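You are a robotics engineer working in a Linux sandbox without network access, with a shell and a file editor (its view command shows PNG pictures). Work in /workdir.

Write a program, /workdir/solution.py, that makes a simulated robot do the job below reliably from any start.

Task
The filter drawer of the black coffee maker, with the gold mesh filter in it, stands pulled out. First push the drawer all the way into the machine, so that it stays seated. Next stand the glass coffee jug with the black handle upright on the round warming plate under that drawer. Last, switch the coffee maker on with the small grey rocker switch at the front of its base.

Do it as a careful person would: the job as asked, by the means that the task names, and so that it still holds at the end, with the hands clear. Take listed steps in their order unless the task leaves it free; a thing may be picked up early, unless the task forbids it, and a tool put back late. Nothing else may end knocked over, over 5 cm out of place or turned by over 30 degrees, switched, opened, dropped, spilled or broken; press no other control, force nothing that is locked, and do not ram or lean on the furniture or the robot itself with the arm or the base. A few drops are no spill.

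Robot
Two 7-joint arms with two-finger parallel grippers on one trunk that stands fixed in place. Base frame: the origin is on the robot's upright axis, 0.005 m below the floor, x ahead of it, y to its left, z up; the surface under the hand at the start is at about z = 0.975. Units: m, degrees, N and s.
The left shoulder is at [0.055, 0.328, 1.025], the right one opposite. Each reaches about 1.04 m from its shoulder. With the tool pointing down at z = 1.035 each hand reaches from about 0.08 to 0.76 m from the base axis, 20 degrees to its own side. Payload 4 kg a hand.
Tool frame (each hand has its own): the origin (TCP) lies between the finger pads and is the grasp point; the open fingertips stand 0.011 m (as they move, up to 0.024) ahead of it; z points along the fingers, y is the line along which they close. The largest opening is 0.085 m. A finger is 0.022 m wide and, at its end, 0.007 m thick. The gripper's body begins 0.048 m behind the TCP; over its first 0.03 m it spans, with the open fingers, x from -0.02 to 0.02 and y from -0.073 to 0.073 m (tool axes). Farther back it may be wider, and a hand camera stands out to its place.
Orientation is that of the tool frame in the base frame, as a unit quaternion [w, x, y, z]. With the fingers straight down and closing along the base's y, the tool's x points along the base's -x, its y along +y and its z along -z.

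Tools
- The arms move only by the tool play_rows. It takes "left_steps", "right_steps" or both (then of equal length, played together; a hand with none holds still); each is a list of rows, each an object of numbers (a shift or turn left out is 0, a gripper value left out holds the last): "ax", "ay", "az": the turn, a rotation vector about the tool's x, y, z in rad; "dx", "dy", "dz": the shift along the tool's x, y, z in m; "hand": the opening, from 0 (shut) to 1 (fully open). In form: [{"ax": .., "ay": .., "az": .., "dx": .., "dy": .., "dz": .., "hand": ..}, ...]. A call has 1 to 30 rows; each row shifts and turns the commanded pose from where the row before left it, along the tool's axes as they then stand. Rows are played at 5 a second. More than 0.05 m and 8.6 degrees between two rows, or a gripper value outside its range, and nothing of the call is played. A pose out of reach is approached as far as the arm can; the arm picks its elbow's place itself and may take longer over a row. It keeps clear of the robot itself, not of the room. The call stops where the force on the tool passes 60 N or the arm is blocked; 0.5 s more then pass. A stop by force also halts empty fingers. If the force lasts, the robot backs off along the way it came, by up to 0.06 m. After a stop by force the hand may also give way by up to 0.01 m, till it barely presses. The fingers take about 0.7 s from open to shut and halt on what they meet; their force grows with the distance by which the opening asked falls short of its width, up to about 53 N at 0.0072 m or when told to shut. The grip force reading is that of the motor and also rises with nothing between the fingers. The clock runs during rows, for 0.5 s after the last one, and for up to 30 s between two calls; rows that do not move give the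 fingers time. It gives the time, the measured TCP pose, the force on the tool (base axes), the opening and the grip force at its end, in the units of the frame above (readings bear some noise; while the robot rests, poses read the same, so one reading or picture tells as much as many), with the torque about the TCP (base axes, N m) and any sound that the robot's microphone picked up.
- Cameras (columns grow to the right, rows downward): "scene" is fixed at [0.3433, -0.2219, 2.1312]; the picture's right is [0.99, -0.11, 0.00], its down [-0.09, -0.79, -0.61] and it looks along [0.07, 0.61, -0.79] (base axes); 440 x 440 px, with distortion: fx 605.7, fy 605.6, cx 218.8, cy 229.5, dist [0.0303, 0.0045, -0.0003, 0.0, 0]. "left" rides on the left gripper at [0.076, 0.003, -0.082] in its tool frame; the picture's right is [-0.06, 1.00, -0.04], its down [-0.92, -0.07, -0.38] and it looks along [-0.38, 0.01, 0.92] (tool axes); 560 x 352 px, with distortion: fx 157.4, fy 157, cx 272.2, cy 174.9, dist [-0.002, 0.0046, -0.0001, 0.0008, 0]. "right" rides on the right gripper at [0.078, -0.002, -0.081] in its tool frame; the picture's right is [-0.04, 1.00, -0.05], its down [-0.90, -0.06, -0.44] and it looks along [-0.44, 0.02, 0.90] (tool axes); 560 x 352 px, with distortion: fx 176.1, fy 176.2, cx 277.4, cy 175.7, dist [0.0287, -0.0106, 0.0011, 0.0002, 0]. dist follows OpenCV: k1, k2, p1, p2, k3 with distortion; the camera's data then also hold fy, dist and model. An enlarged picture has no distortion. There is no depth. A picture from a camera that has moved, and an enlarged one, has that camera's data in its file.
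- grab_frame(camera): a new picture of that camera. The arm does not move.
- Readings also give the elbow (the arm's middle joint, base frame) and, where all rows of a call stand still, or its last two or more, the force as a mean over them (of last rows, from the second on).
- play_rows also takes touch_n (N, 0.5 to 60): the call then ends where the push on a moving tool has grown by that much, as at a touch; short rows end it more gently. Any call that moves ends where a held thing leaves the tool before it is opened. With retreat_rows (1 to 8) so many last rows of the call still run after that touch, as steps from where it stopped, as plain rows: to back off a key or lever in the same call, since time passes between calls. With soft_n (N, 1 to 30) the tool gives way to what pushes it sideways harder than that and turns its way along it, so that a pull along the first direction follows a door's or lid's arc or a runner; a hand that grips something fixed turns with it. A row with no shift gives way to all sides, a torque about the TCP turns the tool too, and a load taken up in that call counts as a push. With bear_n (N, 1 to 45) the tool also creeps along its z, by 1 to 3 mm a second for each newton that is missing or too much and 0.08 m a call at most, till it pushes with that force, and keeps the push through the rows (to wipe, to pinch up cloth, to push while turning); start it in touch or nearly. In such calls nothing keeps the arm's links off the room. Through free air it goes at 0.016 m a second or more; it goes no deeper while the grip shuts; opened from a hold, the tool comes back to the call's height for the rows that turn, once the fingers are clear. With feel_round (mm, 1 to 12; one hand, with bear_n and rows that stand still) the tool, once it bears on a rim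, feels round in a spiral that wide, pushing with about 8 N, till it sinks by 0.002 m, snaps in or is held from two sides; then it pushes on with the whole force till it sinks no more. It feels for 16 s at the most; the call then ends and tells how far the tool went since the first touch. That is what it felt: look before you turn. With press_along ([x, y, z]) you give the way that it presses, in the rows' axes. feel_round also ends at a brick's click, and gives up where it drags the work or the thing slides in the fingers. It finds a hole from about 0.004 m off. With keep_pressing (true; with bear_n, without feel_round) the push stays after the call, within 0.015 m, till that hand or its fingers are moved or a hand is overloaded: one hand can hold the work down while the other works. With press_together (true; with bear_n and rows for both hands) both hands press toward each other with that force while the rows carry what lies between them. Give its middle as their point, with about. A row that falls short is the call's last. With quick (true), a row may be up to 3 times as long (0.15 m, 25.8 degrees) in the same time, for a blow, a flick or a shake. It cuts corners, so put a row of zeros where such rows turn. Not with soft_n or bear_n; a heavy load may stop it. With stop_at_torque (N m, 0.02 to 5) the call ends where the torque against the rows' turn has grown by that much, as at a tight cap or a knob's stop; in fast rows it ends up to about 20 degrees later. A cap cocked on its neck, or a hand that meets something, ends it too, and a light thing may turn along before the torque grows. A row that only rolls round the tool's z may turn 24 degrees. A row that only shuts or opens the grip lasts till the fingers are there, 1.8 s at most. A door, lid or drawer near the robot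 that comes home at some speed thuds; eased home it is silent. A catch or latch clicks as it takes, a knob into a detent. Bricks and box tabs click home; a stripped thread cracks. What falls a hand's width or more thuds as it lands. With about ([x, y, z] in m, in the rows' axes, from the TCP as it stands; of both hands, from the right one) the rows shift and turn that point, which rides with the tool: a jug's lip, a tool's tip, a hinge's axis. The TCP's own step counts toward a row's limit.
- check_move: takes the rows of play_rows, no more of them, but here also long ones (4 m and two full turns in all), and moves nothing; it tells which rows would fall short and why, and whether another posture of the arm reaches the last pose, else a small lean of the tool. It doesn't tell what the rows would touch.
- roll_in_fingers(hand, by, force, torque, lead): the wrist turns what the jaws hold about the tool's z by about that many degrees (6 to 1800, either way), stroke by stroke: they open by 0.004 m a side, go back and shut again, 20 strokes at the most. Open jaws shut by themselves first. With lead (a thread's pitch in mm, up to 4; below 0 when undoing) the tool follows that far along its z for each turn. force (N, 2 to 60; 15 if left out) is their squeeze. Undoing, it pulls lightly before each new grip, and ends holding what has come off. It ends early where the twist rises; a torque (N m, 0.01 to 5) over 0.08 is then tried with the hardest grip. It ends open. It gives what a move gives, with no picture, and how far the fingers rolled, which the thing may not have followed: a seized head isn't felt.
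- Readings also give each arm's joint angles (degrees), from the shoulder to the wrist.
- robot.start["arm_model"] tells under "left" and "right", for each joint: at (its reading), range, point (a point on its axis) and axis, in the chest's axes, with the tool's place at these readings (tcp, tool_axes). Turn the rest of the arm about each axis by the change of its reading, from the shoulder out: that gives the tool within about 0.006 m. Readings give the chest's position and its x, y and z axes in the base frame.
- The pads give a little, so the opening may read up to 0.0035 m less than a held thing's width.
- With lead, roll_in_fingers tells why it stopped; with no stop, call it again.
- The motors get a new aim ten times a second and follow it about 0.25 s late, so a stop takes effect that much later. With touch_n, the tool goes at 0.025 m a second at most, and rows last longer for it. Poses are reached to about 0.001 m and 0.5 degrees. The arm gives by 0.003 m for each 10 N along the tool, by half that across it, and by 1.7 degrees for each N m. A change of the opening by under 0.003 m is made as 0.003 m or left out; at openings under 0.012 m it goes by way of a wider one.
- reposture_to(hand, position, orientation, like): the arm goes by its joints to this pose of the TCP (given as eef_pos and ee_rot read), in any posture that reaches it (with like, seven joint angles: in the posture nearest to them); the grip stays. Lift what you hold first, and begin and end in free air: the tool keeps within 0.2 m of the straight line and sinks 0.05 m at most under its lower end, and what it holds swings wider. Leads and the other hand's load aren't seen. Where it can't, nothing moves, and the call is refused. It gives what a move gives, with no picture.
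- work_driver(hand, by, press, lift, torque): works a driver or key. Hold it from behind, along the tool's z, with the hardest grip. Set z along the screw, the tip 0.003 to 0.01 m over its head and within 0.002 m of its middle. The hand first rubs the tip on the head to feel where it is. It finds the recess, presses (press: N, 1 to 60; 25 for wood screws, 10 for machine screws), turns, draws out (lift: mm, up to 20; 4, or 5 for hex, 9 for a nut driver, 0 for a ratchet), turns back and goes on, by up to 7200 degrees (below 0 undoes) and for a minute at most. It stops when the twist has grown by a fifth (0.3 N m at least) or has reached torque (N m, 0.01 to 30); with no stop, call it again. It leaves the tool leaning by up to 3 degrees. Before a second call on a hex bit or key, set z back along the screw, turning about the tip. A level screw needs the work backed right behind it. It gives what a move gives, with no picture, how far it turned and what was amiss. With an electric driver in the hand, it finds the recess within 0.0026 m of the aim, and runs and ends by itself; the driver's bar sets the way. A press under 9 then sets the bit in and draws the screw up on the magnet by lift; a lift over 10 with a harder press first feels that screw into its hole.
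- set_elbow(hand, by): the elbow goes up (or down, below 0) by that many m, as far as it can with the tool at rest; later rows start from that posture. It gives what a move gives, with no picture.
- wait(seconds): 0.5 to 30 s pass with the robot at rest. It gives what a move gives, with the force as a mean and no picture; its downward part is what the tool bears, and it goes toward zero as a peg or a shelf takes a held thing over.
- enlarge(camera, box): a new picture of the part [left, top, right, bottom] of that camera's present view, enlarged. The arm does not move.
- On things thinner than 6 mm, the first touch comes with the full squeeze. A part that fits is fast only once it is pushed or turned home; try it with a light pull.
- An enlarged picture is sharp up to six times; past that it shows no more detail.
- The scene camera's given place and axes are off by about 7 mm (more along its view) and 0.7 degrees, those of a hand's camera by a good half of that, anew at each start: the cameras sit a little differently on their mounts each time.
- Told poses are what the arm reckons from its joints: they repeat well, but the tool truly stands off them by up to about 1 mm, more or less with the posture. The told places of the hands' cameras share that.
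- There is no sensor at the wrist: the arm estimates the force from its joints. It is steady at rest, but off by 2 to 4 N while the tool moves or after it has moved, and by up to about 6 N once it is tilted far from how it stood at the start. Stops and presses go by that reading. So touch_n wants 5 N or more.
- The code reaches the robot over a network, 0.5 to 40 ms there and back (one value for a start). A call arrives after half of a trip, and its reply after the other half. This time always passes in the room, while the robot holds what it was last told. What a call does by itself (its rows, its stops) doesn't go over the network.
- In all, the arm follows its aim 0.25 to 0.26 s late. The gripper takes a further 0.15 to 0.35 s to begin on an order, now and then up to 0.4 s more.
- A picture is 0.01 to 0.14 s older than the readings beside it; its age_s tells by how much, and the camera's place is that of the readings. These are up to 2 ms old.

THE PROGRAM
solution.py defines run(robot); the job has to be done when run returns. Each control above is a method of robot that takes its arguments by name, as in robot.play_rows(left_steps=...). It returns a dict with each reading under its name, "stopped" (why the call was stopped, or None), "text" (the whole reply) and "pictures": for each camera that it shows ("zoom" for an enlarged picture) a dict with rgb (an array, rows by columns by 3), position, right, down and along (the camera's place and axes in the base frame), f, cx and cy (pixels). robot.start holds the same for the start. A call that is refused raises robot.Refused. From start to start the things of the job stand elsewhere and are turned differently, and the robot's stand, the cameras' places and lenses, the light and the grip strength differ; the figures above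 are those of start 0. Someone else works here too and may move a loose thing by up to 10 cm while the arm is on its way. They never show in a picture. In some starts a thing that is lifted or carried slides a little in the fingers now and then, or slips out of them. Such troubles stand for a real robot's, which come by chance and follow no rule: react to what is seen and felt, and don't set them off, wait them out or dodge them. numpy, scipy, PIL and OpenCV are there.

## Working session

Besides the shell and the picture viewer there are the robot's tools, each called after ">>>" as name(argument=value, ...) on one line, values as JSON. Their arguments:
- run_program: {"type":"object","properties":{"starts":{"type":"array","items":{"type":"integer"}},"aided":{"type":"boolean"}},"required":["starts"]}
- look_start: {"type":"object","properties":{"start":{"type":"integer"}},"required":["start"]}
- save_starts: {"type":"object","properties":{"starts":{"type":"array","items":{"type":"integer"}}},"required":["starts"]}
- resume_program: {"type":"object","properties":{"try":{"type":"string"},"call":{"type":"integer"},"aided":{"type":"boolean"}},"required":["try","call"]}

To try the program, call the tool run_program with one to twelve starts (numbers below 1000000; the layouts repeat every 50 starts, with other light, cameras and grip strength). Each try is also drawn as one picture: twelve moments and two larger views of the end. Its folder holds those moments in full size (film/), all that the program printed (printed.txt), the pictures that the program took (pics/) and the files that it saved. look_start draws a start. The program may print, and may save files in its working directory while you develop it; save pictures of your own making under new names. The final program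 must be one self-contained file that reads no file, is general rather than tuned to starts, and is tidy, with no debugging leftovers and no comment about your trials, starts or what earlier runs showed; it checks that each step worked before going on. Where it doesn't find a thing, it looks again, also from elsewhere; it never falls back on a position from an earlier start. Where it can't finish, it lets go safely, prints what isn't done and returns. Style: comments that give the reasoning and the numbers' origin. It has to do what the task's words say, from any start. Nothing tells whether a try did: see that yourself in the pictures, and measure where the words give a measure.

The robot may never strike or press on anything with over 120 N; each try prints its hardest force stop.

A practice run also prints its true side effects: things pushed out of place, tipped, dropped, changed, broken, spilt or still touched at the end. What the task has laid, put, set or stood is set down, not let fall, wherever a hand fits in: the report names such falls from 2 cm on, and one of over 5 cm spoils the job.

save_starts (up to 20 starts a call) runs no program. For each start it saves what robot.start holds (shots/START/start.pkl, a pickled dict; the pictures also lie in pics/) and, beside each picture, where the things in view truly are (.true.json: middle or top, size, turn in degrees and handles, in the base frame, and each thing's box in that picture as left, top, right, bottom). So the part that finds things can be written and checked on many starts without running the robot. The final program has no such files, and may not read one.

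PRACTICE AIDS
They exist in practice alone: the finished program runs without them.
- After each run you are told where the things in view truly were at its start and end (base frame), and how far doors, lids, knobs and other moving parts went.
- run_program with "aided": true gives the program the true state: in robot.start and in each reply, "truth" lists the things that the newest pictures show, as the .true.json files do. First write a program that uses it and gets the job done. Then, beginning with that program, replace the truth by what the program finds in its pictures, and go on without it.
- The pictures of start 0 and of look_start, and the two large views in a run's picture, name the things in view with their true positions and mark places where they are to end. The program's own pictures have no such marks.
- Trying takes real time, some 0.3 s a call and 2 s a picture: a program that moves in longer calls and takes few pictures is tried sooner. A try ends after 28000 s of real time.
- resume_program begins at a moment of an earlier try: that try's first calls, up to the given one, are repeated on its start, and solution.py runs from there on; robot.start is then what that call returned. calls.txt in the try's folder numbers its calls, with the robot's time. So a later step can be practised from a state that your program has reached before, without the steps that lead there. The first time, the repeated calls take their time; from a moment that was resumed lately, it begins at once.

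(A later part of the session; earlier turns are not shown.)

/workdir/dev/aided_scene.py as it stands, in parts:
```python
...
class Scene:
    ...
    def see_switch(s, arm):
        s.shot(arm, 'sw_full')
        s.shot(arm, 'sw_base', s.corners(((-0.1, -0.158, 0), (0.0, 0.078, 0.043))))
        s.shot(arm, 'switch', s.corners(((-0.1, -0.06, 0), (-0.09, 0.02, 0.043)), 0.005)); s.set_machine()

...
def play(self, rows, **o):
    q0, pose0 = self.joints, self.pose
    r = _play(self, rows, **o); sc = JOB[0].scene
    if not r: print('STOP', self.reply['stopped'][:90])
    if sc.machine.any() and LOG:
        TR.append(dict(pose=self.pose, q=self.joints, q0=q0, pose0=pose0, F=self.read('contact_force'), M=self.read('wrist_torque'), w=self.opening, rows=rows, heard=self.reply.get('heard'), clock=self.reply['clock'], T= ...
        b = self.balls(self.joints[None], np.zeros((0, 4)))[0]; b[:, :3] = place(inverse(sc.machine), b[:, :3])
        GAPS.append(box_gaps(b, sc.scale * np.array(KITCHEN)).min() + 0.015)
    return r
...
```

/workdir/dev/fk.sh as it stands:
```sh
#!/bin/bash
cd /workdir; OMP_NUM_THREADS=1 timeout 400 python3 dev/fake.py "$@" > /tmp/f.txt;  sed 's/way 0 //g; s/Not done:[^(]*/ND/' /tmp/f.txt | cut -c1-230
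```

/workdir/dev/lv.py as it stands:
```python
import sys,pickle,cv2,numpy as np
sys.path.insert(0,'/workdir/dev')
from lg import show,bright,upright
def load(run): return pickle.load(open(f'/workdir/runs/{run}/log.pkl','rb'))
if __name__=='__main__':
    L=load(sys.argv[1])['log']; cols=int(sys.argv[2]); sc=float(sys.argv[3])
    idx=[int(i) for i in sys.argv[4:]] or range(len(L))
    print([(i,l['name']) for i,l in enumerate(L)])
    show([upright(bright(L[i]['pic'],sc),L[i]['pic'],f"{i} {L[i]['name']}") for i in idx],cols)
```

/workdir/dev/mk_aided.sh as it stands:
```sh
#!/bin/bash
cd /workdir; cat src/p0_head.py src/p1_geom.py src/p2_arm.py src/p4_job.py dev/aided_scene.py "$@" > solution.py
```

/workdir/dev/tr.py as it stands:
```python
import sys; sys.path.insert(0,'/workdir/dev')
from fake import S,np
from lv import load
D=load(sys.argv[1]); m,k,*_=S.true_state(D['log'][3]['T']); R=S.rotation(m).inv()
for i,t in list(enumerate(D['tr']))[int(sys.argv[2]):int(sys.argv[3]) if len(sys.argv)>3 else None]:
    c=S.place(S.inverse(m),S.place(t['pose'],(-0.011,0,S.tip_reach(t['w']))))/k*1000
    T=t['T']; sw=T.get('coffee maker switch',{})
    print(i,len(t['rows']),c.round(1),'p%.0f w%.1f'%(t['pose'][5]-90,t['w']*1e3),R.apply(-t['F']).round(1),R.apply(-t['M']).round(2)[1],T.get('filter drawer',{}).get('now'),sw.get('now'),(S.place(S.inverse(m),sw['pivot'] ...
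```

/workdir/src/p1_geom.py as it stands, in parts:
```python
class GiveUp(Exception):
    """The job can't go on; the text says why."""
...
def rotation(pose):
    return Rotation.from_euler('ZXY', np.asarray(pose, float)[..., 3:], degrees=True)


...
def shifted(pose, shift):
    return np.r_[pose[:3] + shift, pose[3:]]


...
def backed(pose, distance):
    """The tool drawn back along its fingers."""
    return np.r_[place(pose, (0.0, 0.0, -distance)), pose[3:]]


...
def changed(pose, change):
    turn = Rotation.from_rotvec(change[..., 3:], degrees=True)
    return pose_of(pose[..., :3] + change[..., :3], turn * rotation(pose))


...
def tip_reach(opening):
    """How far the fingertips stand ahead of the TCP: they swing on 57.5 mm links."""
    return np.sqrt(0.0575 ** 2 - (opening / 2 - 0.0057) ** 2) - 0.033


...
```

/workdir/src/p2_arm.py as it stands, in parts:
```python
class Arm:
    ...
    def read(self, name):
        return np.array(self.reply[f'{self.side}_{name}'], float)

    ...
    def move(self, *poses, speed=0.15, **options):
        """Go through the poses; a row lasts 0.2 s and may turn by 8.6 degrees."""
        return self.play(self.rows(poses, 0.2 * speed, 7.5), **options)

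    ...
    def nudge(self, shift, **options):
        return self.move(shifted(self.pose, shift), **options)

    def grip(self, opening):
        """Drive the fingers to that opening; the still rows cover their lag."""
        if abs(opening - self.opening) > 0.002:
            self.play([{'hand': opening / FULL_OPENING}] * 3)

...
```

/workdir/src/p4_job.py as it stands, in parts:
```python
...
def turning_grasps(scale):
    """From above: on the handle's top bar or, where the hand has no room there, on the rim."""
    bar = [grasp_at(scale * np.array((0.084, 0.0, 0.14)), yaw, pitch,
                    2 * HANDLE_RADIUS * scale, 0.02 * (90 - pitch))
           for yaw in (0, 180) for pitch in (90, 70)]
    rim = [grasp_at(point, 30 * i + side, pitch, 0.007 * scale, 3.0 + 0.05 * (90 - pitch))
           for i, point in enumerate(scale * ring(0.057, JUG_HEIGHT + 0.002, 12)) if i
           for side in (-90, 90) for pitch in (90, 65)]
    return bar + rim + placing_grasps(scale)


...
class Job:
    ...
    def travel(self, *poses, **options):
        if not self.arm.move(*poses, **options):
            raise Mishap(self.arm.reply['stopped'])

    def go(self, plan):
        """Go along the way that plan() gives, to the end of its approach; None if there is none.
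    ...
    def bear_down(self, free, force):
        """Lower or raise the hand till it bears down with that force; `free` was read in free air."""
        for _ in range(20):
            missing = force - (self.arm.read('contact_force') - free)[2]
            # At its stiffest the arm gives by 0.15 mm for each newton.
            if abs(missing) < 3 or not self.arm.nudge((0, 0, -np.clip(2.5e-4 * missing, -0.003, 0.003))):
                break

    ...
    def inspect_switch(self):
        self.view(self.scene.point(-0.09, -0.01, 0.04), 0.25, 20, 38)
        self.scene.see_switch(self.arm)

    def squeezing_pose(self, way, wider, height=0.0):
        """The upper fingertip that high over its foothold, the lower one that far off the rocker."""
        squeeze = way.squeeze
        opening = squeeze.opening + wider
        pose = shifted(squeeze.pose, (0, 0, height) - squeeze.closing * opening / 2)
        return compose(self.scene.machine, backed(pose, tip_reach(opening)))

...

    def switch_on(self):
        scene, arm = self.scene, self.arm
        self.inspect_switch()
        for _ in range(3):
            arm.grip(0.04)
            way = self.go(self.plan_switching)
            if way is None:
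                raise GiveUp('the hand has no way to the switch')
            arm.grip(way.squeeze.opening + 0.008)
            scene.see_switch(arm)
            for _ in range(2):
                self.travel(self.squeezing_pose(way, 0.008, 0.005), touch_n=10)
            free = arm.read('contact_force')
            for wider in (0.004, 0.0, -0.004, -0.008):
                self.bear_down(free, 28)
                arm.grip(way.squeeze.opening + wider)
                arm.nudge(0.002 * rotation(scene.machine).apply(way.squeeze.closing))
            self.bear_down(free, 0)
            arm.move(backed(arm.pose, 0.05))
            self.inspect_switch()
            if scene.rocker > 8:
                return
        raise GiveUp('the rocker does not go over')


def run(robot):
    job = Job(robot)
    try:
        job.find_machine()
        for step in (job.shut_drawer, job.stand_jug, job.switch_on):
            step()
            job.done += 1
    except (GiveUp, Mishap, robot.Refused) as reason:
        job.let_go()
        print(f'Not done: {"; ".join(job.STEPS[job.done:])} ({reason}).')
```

>>> run_program(starts=[13,27], aided=true)

```text
start 13: the program ran to its end; ended at 200 s after 196 calls; force stops 0; side effects: none; picture: runs/021_start13/film.png
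truly, at the start (base frame, m): filter drawer middle [0.621, 0.448, 1.241], slid to 0.1286 (shut 0.0, open 0.134); coffee carafe middle [0.533, 0.459, 1.058], turned 103.0 degrees; coffee maker switch middle [0.679, 0.446, 1.004], turned to -12.0 degrees (shut -12.0, open 12.0); floral pot lid middle [0.536, 0.141, 1.094], turned -92.0 degrees; dishwasher latch middle [0.338, -0.329, 0.862], slid to 0.0 (shut 0.0, open 0.059); glass turntable plate middle [0.544, -0.104, 1.058], turned -92.0 degrees; glass turntable plate middle [0.544, -0.1, 1.047], turned -92.0 degrees; mesh coffee filter middle [0.644, 0.448, 1.257], turned -92.0 degrees; plastic bowl lid middle [0.727, -0.402, 1.126], turned 88.0 degrees; dishwasher stop button middle [0.313, -0.244, 0.784], slid to -0.0 (shut 0.0, open 0.003); dishwasher hot wash button middle [0.314, -0.208, 0.784], slid to -0.0 (shut 0.0, open 0.003); dish rack middle [0.702, -0.521, 1.062], turned -92.0 degrees; dishwasher heated dry button middle [0.315, -0.171, 0.784], slid to -0.0 (shut 0.0, open 0.003); round storage lid middle [0.664, -0.592, 1.077], turned -92.0 degrees; baking sheet middle [0.548, -0.001, 1.027], turned -90.0 degrees; baking sheet middle [0.546, 0.009, 1.001], turned -94.0 degrees
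truly, at the end (base frame, m): filter drawer middle [0.754, 0.445, 1.241], slid to 0.0 (shut 0.0, open 0.134); coffee carafe middle [0.757, 0.447, 1.101], turned -92.0 degrees; coffee maker switch middle [0.684, 0.449, 1.005], turned to 12.0 degrees (shut -12.0, open 12.0); water tank middle [0.775, 0.319, 1.128], turned -93.0 degrees; coffee maker middle [0.813, 0.403, 1.165], turned -93.0 degrees; dishwasher latch middle [0.338, -0.329, 0.862], slid to 0.0 (shut 0.0, open 0.059); glass turntable plate middle [0.544, -0.104, 1.058], turned -92.0 degrees; glass turntable plate middle [0.544, -0.1, 1.047], turned -92.0 degrees; floral pot lid middle [0.536, 0.141, 1.094], turned -92.0 degrees; little wooden sign middle [0.816, 0.162, 1.075], turned -92.0 degrees; plastic bowl lid middle [0.727, -0.402, 1.126], turned 88.0 degrees; dishwasher stop button middle [0.313, -0.244, 0.784], slid to -0.0 (shut 0.0, open 0.003); dishwasher hot wash button middle [0.314, -0.208, 0.784], slid to -0.0 (shut 0.0, open 0.003); dish rack middle [0.702, -0.521, 1.062], turned -92.0 degrees; dishwasher heated dry button middle [0.315, -0.171, 0.784], slid to -0.0 (shut 0.0, open 0.003); round storage lid middle [0.664, -0.592, 1.077], turned -92.0 degrees
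truly, parts that move: filter drawer slides from 0 (shut) to 134 (open) mm: 128.6 at the start, -0 to 128.6 on the way, 0 at the end; coffee maker switch turns from -12 (shut) to 12 (open) degrees: -12 at the start, -12 to 12 on the way, 12 at the end; dishwasher latch slides from 0 (shut) to 59 (open) mm: 0 at the start, 0 to 0 on the way, 0 at the end; dishwasher stop button slides from 0 (shut) to 3 (open) mm: -0 at the start, -0 to -0 on the way, -0 at the end; dishwasher hot wash button slides from 0 (shut) to 3 (open) mm: -0 at the start, -0 to -0 on the way, -0 at the end; dishwasher heated dry button slides from 0 (shut) to 3 (open) mm: -0 at the start, -0 to -0 on the way, -0 at the end; towel drawer slides from 0 (shut) to 407 (open) mm: 0 at the start, 0 to 0 on the way, 0 at the end
press 11 [3.4 4.9 5. ]
no way 0; way 0 7.8 swing [-0.22 -0.02] (7, 180, 90) 180 195
w 7.1 36N tilt 4 z 3; w 7.1 36N tilt 3 z 5; press 4 [1.2 3.  3.9]
way 0 2.6  180 180 (14, 180, 45)
w 14.9 36N tilt 1 z 10; w 14.9 36N tilt 0 z 56; press 7 [-0.1  2.1  4.6]
way 0 2.4  (array([-110.,   31., -159.]), array([ 0.8 , -0.29,  0.52]), 40)
STOP stopped in row 1 (left hand): the held thing left the tool; the commanded pose is now the 
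least link gap 0.022

start 27: the program ran to its end; ended at 208 s after 202 calls; force stops 0; side effects: none; picture: runs/021_start27/film.png
truly, at the start (base frame, m): filter drawer middle [0.626, 0.397, 1.115], slid to 0.1072 (shut 0.0, open 0.12); coffee carafe middle [0.503, 0.387, 0.951], turned 119.0 degrees; warming plate top [0.756, 0.387, 0.922], turned -94.0 degrees; coffee maker switch middle [0.669, 0.394, 0.902], turned to -12.0 degrees (shut -12.0, open 12.0); plastic bowl lid middle [0.677, -0.373, 1.011], turned 86.0 degrees; stemless wine glass middle [0.683, -0.27, 0.94], turned -94.0 degrees; dish rack middle [0.651, -0.476, 0.953], turned -94.0 degrees; round storage lid middle [0.616, -0.526, 0.966], turned -95.0 degrees; glass turntable plate middle [0.526, -0.093, 0.949], turned -94.0 degrees; glass turntable plate middle [0.527, -0.089, 0.939], turned -94.0 degrees; wooden drain board middle [0.656, -0.474, 0.888], turned -94.0 degrees; lid middle [0.774, -0.277, 0.973], turned -94.0 degrees; tub lid middle [0.708, -0.527, 0.975], turned -94.0 degrees; empty jam jar middle [0.774, -0.277, 0.931], turned -94.0 degrees; dishwasher latch middle [0.332, -0.289, 0.774], slid to 0.0 (shut 0.0, open 0.053); baking sheet middle [0.533, 0.0, 0.922], turned -93.0 degrees
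truly, at the end (base frame, m): filter drawer middle [0.734, 0.389, 1.115], slid to 0.0 (shut 0.0, open 0.12); coffee carafe middle [0.737, 0.383, 0.989], turned -71.0 degrees; warming plate top [0.758, 0.387, 0.922], turned -95.0 degrees; coffee maker switch middle [0.671, 0.395, 0.903], turned to 12.0 degrees (shut -12.0, open 12.0); water tank middle [0.75, 0.276, 1.013], turned -95.0 degrees; plastic bowl lid middle [0.677, -0.373, 1.011], turned 86.0 degrees; coffee maker middle [0.786, 0.35, 1.047], turned -95.0 degrees; floral pot lid middle [0.528, 0.128, 0.981], turned -94.0 degrees; stemless wine glass middle [0.683, -0.27, 0.94], turned -94.0 degrees; dish rack middle [0.651, -0.476, 0.953], turned -94.0 degrees; round storage lid middle [0.616, -0.526, 0.966], turned -95.0 degrees; glass turntable plate middle [0.526, -0.093, 0.949], turned -94.0 degrees; little wooden sign middle [0.781, 0.133, 0.966], turned -94.0 degrees; glass turntable plate middle [0.527, -0.089, 0.939], turned -94.0 degrees; wooden drain board middle [0.656, -0.474, 0.888], turned -94.0 degrees; lid middle [0.774, -0.277, 0.973], turned -94.0 degrees
truly, parts that move: filter drawer slides from 0 (shut) to 120 (open) mm: 107.2 at the start, -0 to 107.2 on the way, 0 at the end; coffee maker switch turns from -12 (shut) to 12 (open) degrees: -12 at the start, -12 to 12 on the way, 12 at the end; dishwasher latch slides from 0 (shut) to 53 (open) mm: 0 at the start, 0 to 0 on the way, 0 at the end; towel drawer slides from 0 (shut) to 366 (open) mm: -0 at the start, -0 to -0 on the way, -0 at the end
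press 12 [2.2 4.6 7.1]
no way 0; way 0 5.0 swing [-0.22  0.01] (13, 0, 90) 176 210
w 13.2 93N tilt 0 z 11; w 13.2 94N tilt 0 z 12; press 7 [-1.   0.7  3.8]
way 0 3.7 swing 210 203 (13, 180, 39)
way 0 2.7  210 203 (13, 180, 39)
w 13.2 94N tilt 0 z 11; w 13.2 93N tilt 0 z 52; press 10 [1.6 2.6 4.6]
way 0 1.4  (array([122., -37., 180.]), array([0.68, 0.42, 0.6 ]), 21)
STOP stopped in row 2 (left hand): the held thing left the tool; the commanded pose is now the 
least link gap 0.026
```

```bash
cd /workdir && OMP_NUM_THREADS=1 python3 dev/tr.py 021_start13 -62 | cut -c1-150
```

```text
85 4 [-222.3   40.2  133. ] p-270 w7.1 [ 0.1 -2.   0.1] 0.03 0.0 -12.0 [-92.   2.  22.] 
86 1 [-222.6   40.5  132.5] p-270 w7.1 [-0.2 -1.2  0.3] 0.06 0.0 -12.0 [-92.   2.  22.] 
87 1 [-222.7   40.6  132.1] p-270 w7.1 [ 0.  -1.3 -1.1] 0.05 0.0 -12.0 [-92.   2.  22.] 
88 1 [-222.8   40.9  131.3] p90 w7.1 [-0.9 -2.2 -2.9] -0.05 0.0 -12.0 [-92.   2.  22.] 
89 1 [-222.9   40.4  131.1] p90 w7.1 [-0.9 -2.4 -3.8] -0.07 0.0 -12.0 [-92.   2.  22.] 
90 3 [-222.9   40.   134.4] p90 w49.9 [-1.8 -1.4 -0.5] -0.28 0.0 -12.0 [-92.   2.  22.] 
91 4 [-223.3   40.6  191.5] p-270 w49.9 [-1.2 -0.9  0.4] -0.14 0.0 -12.0 [-92.   2.  22.] 
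92 7 [-341.1  -35.1  158.9] p45 w49.9 [ 0.6 -2.2  3.8] 0.44 0.0 -12.0 [-92.   2.  22.] 
93 2 [-301.1  -26.   118.5] p45 w49.9 [ 2.7 -1.6  2.5] 0.57 0.0 -12.0 [-92.   2.  22.] 
94 3 [-298.9  -26.3  116.4] p45 w14.9 [ 2.4 -1.8  3.1] 0.62 0.0 -12.0 [-92.   2.  22.] 
95 1 [-299.3  -25.5  127.2] p46 w14.9 [ 1.8 -1.7  5.3] 0.27 0.0 -12.0 [-92.   2.  22.] 
96 2 [-297.9   -7.1  127.8] p45 w14.9 [ 0.1 -2.2  6.9] 0.28 0.0 -12.0 [-92.   2.  22.] 
97 4 [-259.7    3.6  170.5] p45 w14.9 [ 0.2 -1.4  6.4] 0.31 0.0 -12.0 [-92.   2.  22.] 
98 1 [-259.5    3.8  171.4] p45 w14.9 [ 0.5 -2.5  5.9] 0.18 0.0 -12.0 [-92.   2.  22.] 
99 12 [-78.1   1.7 169.9] p45 w14.9 [ 2.8 -1.8  6.3] 0.47 0.0 -12.0 [-92.   2.  22.] 
100 4 [-77.9   1.7 162.4] p45 w14.9 [ 1.1 -2.2  4.6] 0.14 0.0 -12.0 [-92.   2.  22.] 
101 1 [-77.6   1.9 162.1] p45 w14.9 [ 0.7 -2.1  5. ] 0.19 0.0 -12.0 [-92.   2.  22.] 
102 1 [-78.    1.8 160.9] p45 w14.9 [ 0.7 -1.8  5.2] 0.18 0.0 -12.0 [-92.   2.  22.] 
103 1 [-78.5   2.1 160.7] p45 w14.9 [ 0.8 -2.4  5.6] 0.24 0.0 -12.0 [-92.   2.  22.] 
104 1 [-78.    2.1 159.5] p45 w14.9 [ 0.8 -2.   5.5] 0.43 0.0 -12.0 [-92.   2.  22.] 
105 1 [-78.1   2.3 159.5] p45 w14.9 [ 1.4 -2.3  4.7] 0.43 0.0 -12.0 [-92.   2.  22.] 
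106 1 [-78.3   2.3 158.9] p45 w14.9 [ 0.7 -2.   2.5] 0.41 0.0 -12.0 [-92.   2.  22.] 
107 1 [-78.5   2.4 158.6] p45 w14.9 [ 1.9 -2.1  0. ] 0.56 0.0 -12.0 [-92.   2.  22.] 
108 3 [-81.4   2.2 160.8] p44 w49.9 [ 1.1 -1.7  2.5] 0.38 0.0 -12.0 [-92.   2.  22.] 
109 4 [-122.7    2.5  201.2] p45 w49.9 [ 1.4 -2.7  3.8] 0.45 0.0 -12.0 [-92.   2.  22.] 
110 3 [-146.3  -35.8  159.7] p55 w49.9 [ 0.1 -1.2  3. ] 0.3 0.0 -12.0 [-92.   2.  22.] 
111 3 [-151.7  -37.2  168.3] p55 w85.3 [ 0.6 -2.2  2.9] 0.33 0.0 -12.0 [-92.   2.  22.] 
112 3 [-145.4  -35.   158.9] p55 w40.0 [ 0.6 -2.3  2.9] 0.32 0.0 -12.0 [-92.   2.  22.] 
113 17 [-130.5  -34.5   87.4] p-249 w40.0 [ 0.2 -2.3  2.3] 0.27 0.0 -12.0 [-92.   2.  22.] 
114 3 [-131.7  -35.1   88.1] p-249 w48.0 [ 1.  -2.2  2.2] 0.32 0.0 -12.0 [-92.   2.  22.] 
115 3 [-91.3 -23.2  33.1] p-249 w48.0 [-0.2 -2.5  2.1] 0.27 0.0 -12.0 [-92.   2.  22.] 
116 1 [-90.3 -23.2  34.8] p-250 w48.0 [ 1.3 -1.7  3.6] 0.54 0.0 -12.0 [-92.   2.  22.] 
117 1 [-91.2 -23.3  31.8] p-250 w48.0 [ 0.8 -1.7  2.6] 0.36 0.0 -12.0 [-92.   2.  22.] 
118 1 [-91.1 -23.3  29.4] p-250 w48.0 [ 0.2 -0.5 -0.3] 0.29 0.0 -12.0 [-92.   2.  22.] 
119 1 [-91.2 -23.3  29.1] p-250 w48.4 [ 1.7 -0.2 -4.2] 0.38 -0.0 -12.0 [-92.   2.  22.] 
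120 1 [-91.1 -23.3  28.8] p-250 w48.4 [ 2.3 -0.  -6.5] 0.46 0.0 -12.0 [-92.   2.  22.] 
121 1 [-91.1 -23.3  28.5] p-250 w48.7 [ 4.1 -0.4 -9. ] 0.6 0.0 -12.0 [-92.   2.  22.] 
122 1 [-91.1 -23.2  28.3] p-249 w49.3 [  5.4  -0.5 -12.3] 0.72 -0.0 -12.0 [-92.   2.  22.] 
123 1 [-91.2 -23.1  28.1] p-249 w49.3 [  6.5  -0.6 -14.6] 0.77 0.0 -12.0 [-92.   2.  22.] 
124 1 [-90.9 -23.1  27.9] p-249 w49.6 [  8.4   0.2 -17.8] 0.87 -0.0 -12.0 [-92.   2.  22.] 
125 1 [-90.9 -23.   27.8] p-249 w49.6 [  8.4   0.3 -18.9] 0.95 0.0 -12.0 [-92.   2.  22.] 
126 1 [-91.  -23.1  27.8] p-249 w49.9 [  9.1  -0.3 -20. ] 0.88 -0.0 -12.0 [-92.   2.  22.] 
127 1 [-90.9 -23.1  27.7] p-249 w49.9 [  9.1  -0.5 -20.9] 0.93 0.0 -12.0 [-92.   2.  22.] 
128 1 [-90.9 -23.   27.5] p-249 w49.9 [  9.4  -0.4 -22. ] 0.97 0.0 -12.0 [-92.   2.  22.] 
129 3 [-89.5 -23.6  28.5] p-249 w46.5 [  8.6   0.6 -22.6] 1.2 0.0 -12.0 [-92.   2.  22.] 
130 1 [-89.1 -23.7  28.8] p-249 w46.5 [ 11.4   0.5 -23.1] 1.17 0.0 -12.0 [-92.   2.  22.] 
131 3 [-88.1 -24.   29.7] p-249 w42.8 [ 11.1  -0.5 -23.8] 1.37 0.0 -12.0 [-92.   2.  22.] 
132 1 [-87.2 -24.5  29.9] p-249 w42.8 [ 11.4  -0.1 -22. ] 1.33 -0.0 -12.0 [-92.   2.  22.] 
133 3 [-86.5 -24.5  30.6] p-249 w39.1 [ 10.9   1.5 -25.4] 0.96 0.0 -11.7 [-92.   2.  22.] 
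134 1 [-86.5 -24.7  30.7] p-250 w39.1 [ 14.6   0.9 -25. ] 0.96 0.0 -11.6 [-91.   2.  22.] 
135 3 [-86.1 -24.7  31.3] p-250 w37.5 [ 14.2   2.5 -24.8] 0.99 0.0 -6.0 [-91.   2.  22.] 
136 1 [-86.1 -24.7  31.4] p-250 w37.2 [ 16.7   1.7 -24.4] 1.02 0.0 -5.1 [-91.   2.  22.] 
137 1 [-86.1 -25.   31.5] p-250 w36.9 [ 15.8   1.  -20.8] 0.91 0.0 -2.2 [-91.   2.  22.] 
138 1 [-86.1 -25.   31.6] p-250 w36.3 [ 14.7   0.2 -17.6] 0.94 0.0 -2.2 [-91.   2.  22.] 
139 1 [-86.1 -25.   31.8] p-250 w36.3 [ 13.3  -0.  -14.3] 0.87 0.0 -2.2 [-91.   2.  22.] 
140 1 [-86.1 -25.   32. ] p-250 w36.3 [ 12.    0.1 -11.1] 0.79 0.0 -2.1 [-91.   2.  22.] 
141 1 [-86.1 -25.   32.1] p-250 w36.0 [10.8  0.  -9.5] 0.73 0.0 -2.1 [-91.   2.  22.] 
142 1 [-85.9 -24.3  35. ] p-250 w26.0 [10.3 -1.1 -9.7] 0.7 0.0 12.0 [-90.   2.  22.] 
143 1 [-84.6 -24.4  33.3] p-250 w32.5 [ 1.4 -2.5  2.8] 0.49 0.0 12.0 [-89.   2.  22.] 
144 2 [-113.1  -31.7   72. ] p-250 w32.5 [ 0.1 -0.7  3.5] 0.42 0.0 12.0 [-89.   2.  22.] 
145 24 [-151.   -18.   158.7] p55 w32.5 [0.6 0.1 2.8] 0.31 0.0 12.0 [-89.   2.  22.] 
146 3 [-157.9  -19.1  169. ] p55 w85.3 [ 0.8 -0.7  1.7] 0.27 0.0 12.0 [-89.   2.  22.] 
```

View /workdir/runs/021_start13/film.png

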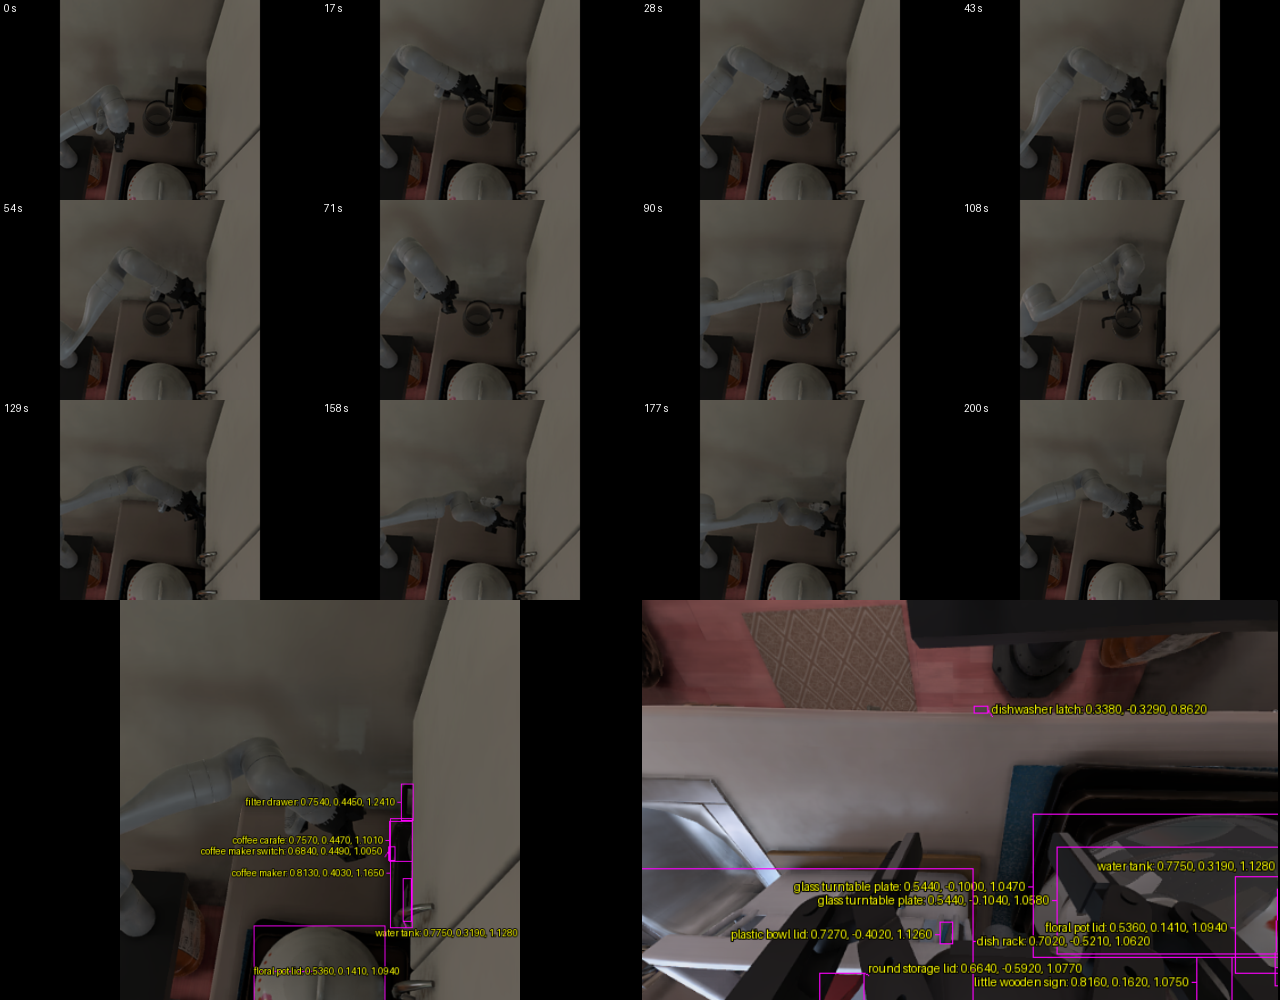

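```bash
cd /workdir && OMP_NUM_THREADS=1 python3 dev/tr.py 021_start27 -30 | cut -c1-150
```

```text
120 1 [-108.    26.    33.2] p90 w28.8 [-0.7  0.8 -0.5] -0.04 0.0 -12.0 [-91.   1.  21.] 
121 1 [-107.6   25.9   31.1] p90 w28.8 [-0.1  1.3 -2.9] -0.12 0.0 -12.0 [-91.   1.  21.] 
122 1 [-107.6   25.8   30.9] p90 w28.8 [ 1.6  1.1 -7.1] -0.09 0.0 -12.0 [-91.   1.  21.] 
123 1 [-107.6   25.8   30.7] p-270 w29.1 [  3.9   1.8 -11.4] 0.02 0.0 -12.0 [-91.   1.  21.] 
124 1 [-107.9   25.8   30.9] p-270 w29.1 [  4.8   2.1 -13.2] 0.08 0.0 -12.0 [-91.   1.  21.] 
125 1 [-107.9   25.7   30.7] p-270 w29.1 [  6.7   1.8 -17.1] 0.15 0.0 -12.0 [-91.   1.  21.] 
126 1 [-107.9   25.8   30.4] p-270 w29.1 [  8.2   2.6 -20.8] 0.29 0.0 -12.0 [-91.   1.  21.] 
127 1 [-107.9   25.8   30.2] p-269 w29.1 [  9.2   2.5 -23.5] 0.33 0.0 -12.0 [-91.   2.  21.] 
128 1 [-107.9   25.8   30.2] p-269 w29.7 [ 10.    2.2 -25.1] 0.33 0.0 -12.0 [-91.   2.  21.] 
129 1 [-107.8   25.8   30.1] p-269 w29.7 [ 10.5   3.1 -26.3] 0.4 0.0 -12.0 [-91.   2.  21.] 
130 3 [-106.6   26.5   31. ] p-269 w26.0 [  7.4   3.2 -26.4] 0.36 0.0 -12.0 [-91.   2.  21.] 
131 1 [-106.6   26.5   31.1] p-269 w26.0 [  8.9   3.5 -25.6] 0.32 0.0 -12.0 [-91.   2.  21.] 
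132 3 [-104.8   27.7   32.8] p-269 w21.6 [  9.6   2.3 -26.3] 0.52 0.0 -12.0 [-91.   2.  21.] 
133 1 [-104.8   27.8   32.8] p-269 w21.6 [  9.7   2.7 -24.6] 0.48 0.0 -12.0 [-91.   2.  21.] 
134 1 [-104.8   27.8   32.8] p-269 w21.6 [ 12.3   3.3 -26.3] 0.46 0.0 -12.0 [-91.   2.  21.] 
135 3 [-104.    28.2   33.5] p-269 w19.9 [ 10.7   2.7 -28.5] 0.44 -0.0 -7.0 [-91.   2.  21.] 
136 1 [-104.    28.3   33.6] p-269 w19.9 [ 12.8   3.4 -27.4] 0.45 -0.0 -6.3 [-91.   2.  21.] 
137 3 [-102.6   28.9   35. ] p-269 w16.0 [ 10.2   1.4 -28.9] 0.32 0.0 12.0 [-91.   2.  21.] 
138 1 [-102.5   28.9   35.1] p-269 w16.0 [ 12.1   3.7 -27.9] 0.32 0.0 12.0 [-91.   2.  21.] 
139 1 [-102.5   29.    35.3] p-269 w15.7 [ 10.5   3.4 -24.2] 0.24 0.0 12.0 [-91.   2.  21.] 
140 1 [-102.5   29.    35.3] p-270 w15.7 [  9.6   3.4 -21.3] 0.22 0.0 12.0 [-91.   2.  21.] 
141 1 [-102.4   29.2   35.5] p-270 w15.7 [  7.9   2.9 -17.5] 0.16 0.0 12.0 [-91.   2.  21.] 
142 1 [-102.2   29.1   35.8] p90 w15.1 [  6.3   3.2 -13.4] 0.13 0.0 12.0 [-91.   2.  21.] 
143 1 [-102.1   29.2   36. ] p90 w15.1 [ 4.8  2.6 -9.5] 0.11 0.0 12.0 [-91.   2.  21.] 
144 1 [-102.1   29.2   36. ] p90 w15.1 [ 3.8  1.3 -6.9] 0.09 0.0 12.0 [-91.   2.  21.] 
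145 1 [-102.2   29.2   36.2] p90 w14.8 [ 2.7  1.2 -4.7] 0.06 0.0 12.0 [-91.   2.  21.] 
146 1 [-102.6   29.4   36.1] p90 w14.3 [ 2.5  1.6 -3.4] 0.06 0.0 12.0 [-91.   2.  21.] 
147 2 [-129.2   12.4   77.2] p90 w12.3 [-0.5  1.4  0. ] -0.02 0.0 12.0 [-91.   2.  21.] 
148 21 [-150.1  -31.7  175.5] p55 w12.3 [-0.9  1.5 -0.2] -0.17 0.0 12.0 [-91.   2.  21.] 
149 3 [-158.2  -34.5  187.7] p55 w85.1 [-1.   1.2 -0.1] -0.16 0.0 12.0 [-91.   2.  21.] 
```

```bash
cd /workdir && python3 - <<'E'
s=open('src/p4_job.py').read()
a=s.index("    def switch_on(self):"); b=s.index("def run(robot):")
s=s[:a]+'''    def squeeze_rocker(self, way):
        """Press the rocker by closing the fingers, while the upper one pins the machine down."""
        arm, contact = self.arm, way.squeeze.opening
        closing = rotation(self.scene.machine).apply(way.squeeze.closing)
        for _ in range(2):
            self.travel(self.squeezing_pose(way, 0.008, 0.005), touch_n=10)
        free = arm.read('contact_force')
        for wider in (0.004, 0.0, -0.004, -0.008, -0.012, -0.016):
            self.bear_down(free, 28)
            before = arm.opening
            if arm.read('grip_force') < 45:
                arm.grip(max(contact + wider, 0.0))
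            if arm.opening < contact - 0.009:
                break
            pose = shifted(arm.pose, closing * (before - arm.opening) / 2)
            fingers = rotation(pose).apply((0, 0, 1))
            rock = np.cross(fingers, closing) * 1.5 * (wider < 0)
            lever = closing * arm.opening / 2 + fingers * tip_reach(arm.opening)
            arm.move(changed(pose, np.r_[np.cross(lever, np.radians(rock)), rock]))
        arm.nudge((0, 0, 0.02), speed=0.02)
        arm.move(backed(arm.pose, 0.06))

    def switch_on(self):
        self.inspect_switch()
        for _ in range(3):
            self.arm.grip(0.04)
            way = self.go(self.plan_switching)
            if way is None:
                raise GiveUp('the hand has no way to the switch')
            self.arm.grip(way.squeeze.opening + 0.008)
            self.scene.see_switch(self.arm)
            self.squeeze_rocker(way)
            self.inspect_switch()
            if self.scene.rocker > 8:
                return
        raise GiveUp('the rocker does not go over')


'''+s[b:]
s=s.replace("        arm.nudge((0, 0, 0.02), speed=0.02)\n","        self.bear_down(free, 0)\n")
s=s.replace("np.clip(2.5e-4 * missing, -0.003, 0.003)","np.clip(4e-4 * missing, -0.005, 0.005)")
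s=s.replace("for yaw in (0, 180) for pitch in (90, 70)]","for yaw in (0, 180) for pitch in (90, 70, 55)]").replace("for pitch in (90, 65)]","for pitch in (90, 65, 45)]")
open('src/p4_job.py','w').write(s)
s=open('dev/aided_scene.py').read()
s=s.replace("w=self.opening, rows=rows","w=self.opening, gf=self.read('grip_force'), rows=rows")
open('dev/aided_scene.py','w').write(s)
s=open('dev/tr.py').read()
s=s.replace("'p%.0f w%.1f'%(t['pose'][5]-90,t['w']*1e3)","'g%.0f w%.1f'%(t.get('gf',0),t['w']*1e3)")
open('dev/tr.py','w').write(s)
E
dev/mk_aided.sh; dev/fk.sh 77 117 157 197
```

```text
== 37 jug [-0.217 -0.009] -92  4s -0.002 [18, 0] 3.1 swing | 2.7  (0.0, 15, -24) | - - 7.6  [-0.27 -0.  ] (7, 120, 45) -23 245 | - 10.2  [-0.18  0.01] (7, 180, 45) -35 210 | 2.7  210 210 (14, 180, 39) | 0.6  (array([ -86.,   41., 
== 37 jug [-0.197 -0.06 ] 37  5s -0.002 [18, 0] 3.1 swing | 2.7  (0.0, 15, -24) | - - - 9.9  [-0.35 -0.03] (7, 0, 45) 48 85 | - - 7.5  [-0.35 -0.03] (7, 300, 65) 45 130 | - 8.3  [-0.18 -0.02] (7, 240, 45) 50 180 | 2.4  180 210 (14
== 37 jug [-0.332  0.03 ] -38  4s -0.002 [18, 0] 3.1 swing | 2.7  (0.0, 15, -24) | - - 10.7  [-0.35 -0.03] (7, 120, 45) -62 260 | - 9.0  [-0.18  0.01] (7, 180, 45) -50 210 | 2.7  210 210 (14, 180, 39) | 0.6  (array([ -86.,   41., 
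== 37 jug [-0.264 -0.039] 139  3s -0.002 [18, 0] 3.1 swing | 2.7  (0.0, 15, -24) | - 9.0  [-0.18 -0.02] (7, 210, 45) 41 180 | 2.4  180 210 (14, 180, 30) | 0.5  (array([ -86.,   41., -166.]), array([0.75, 0.05, 0.66]), 21) | 
```

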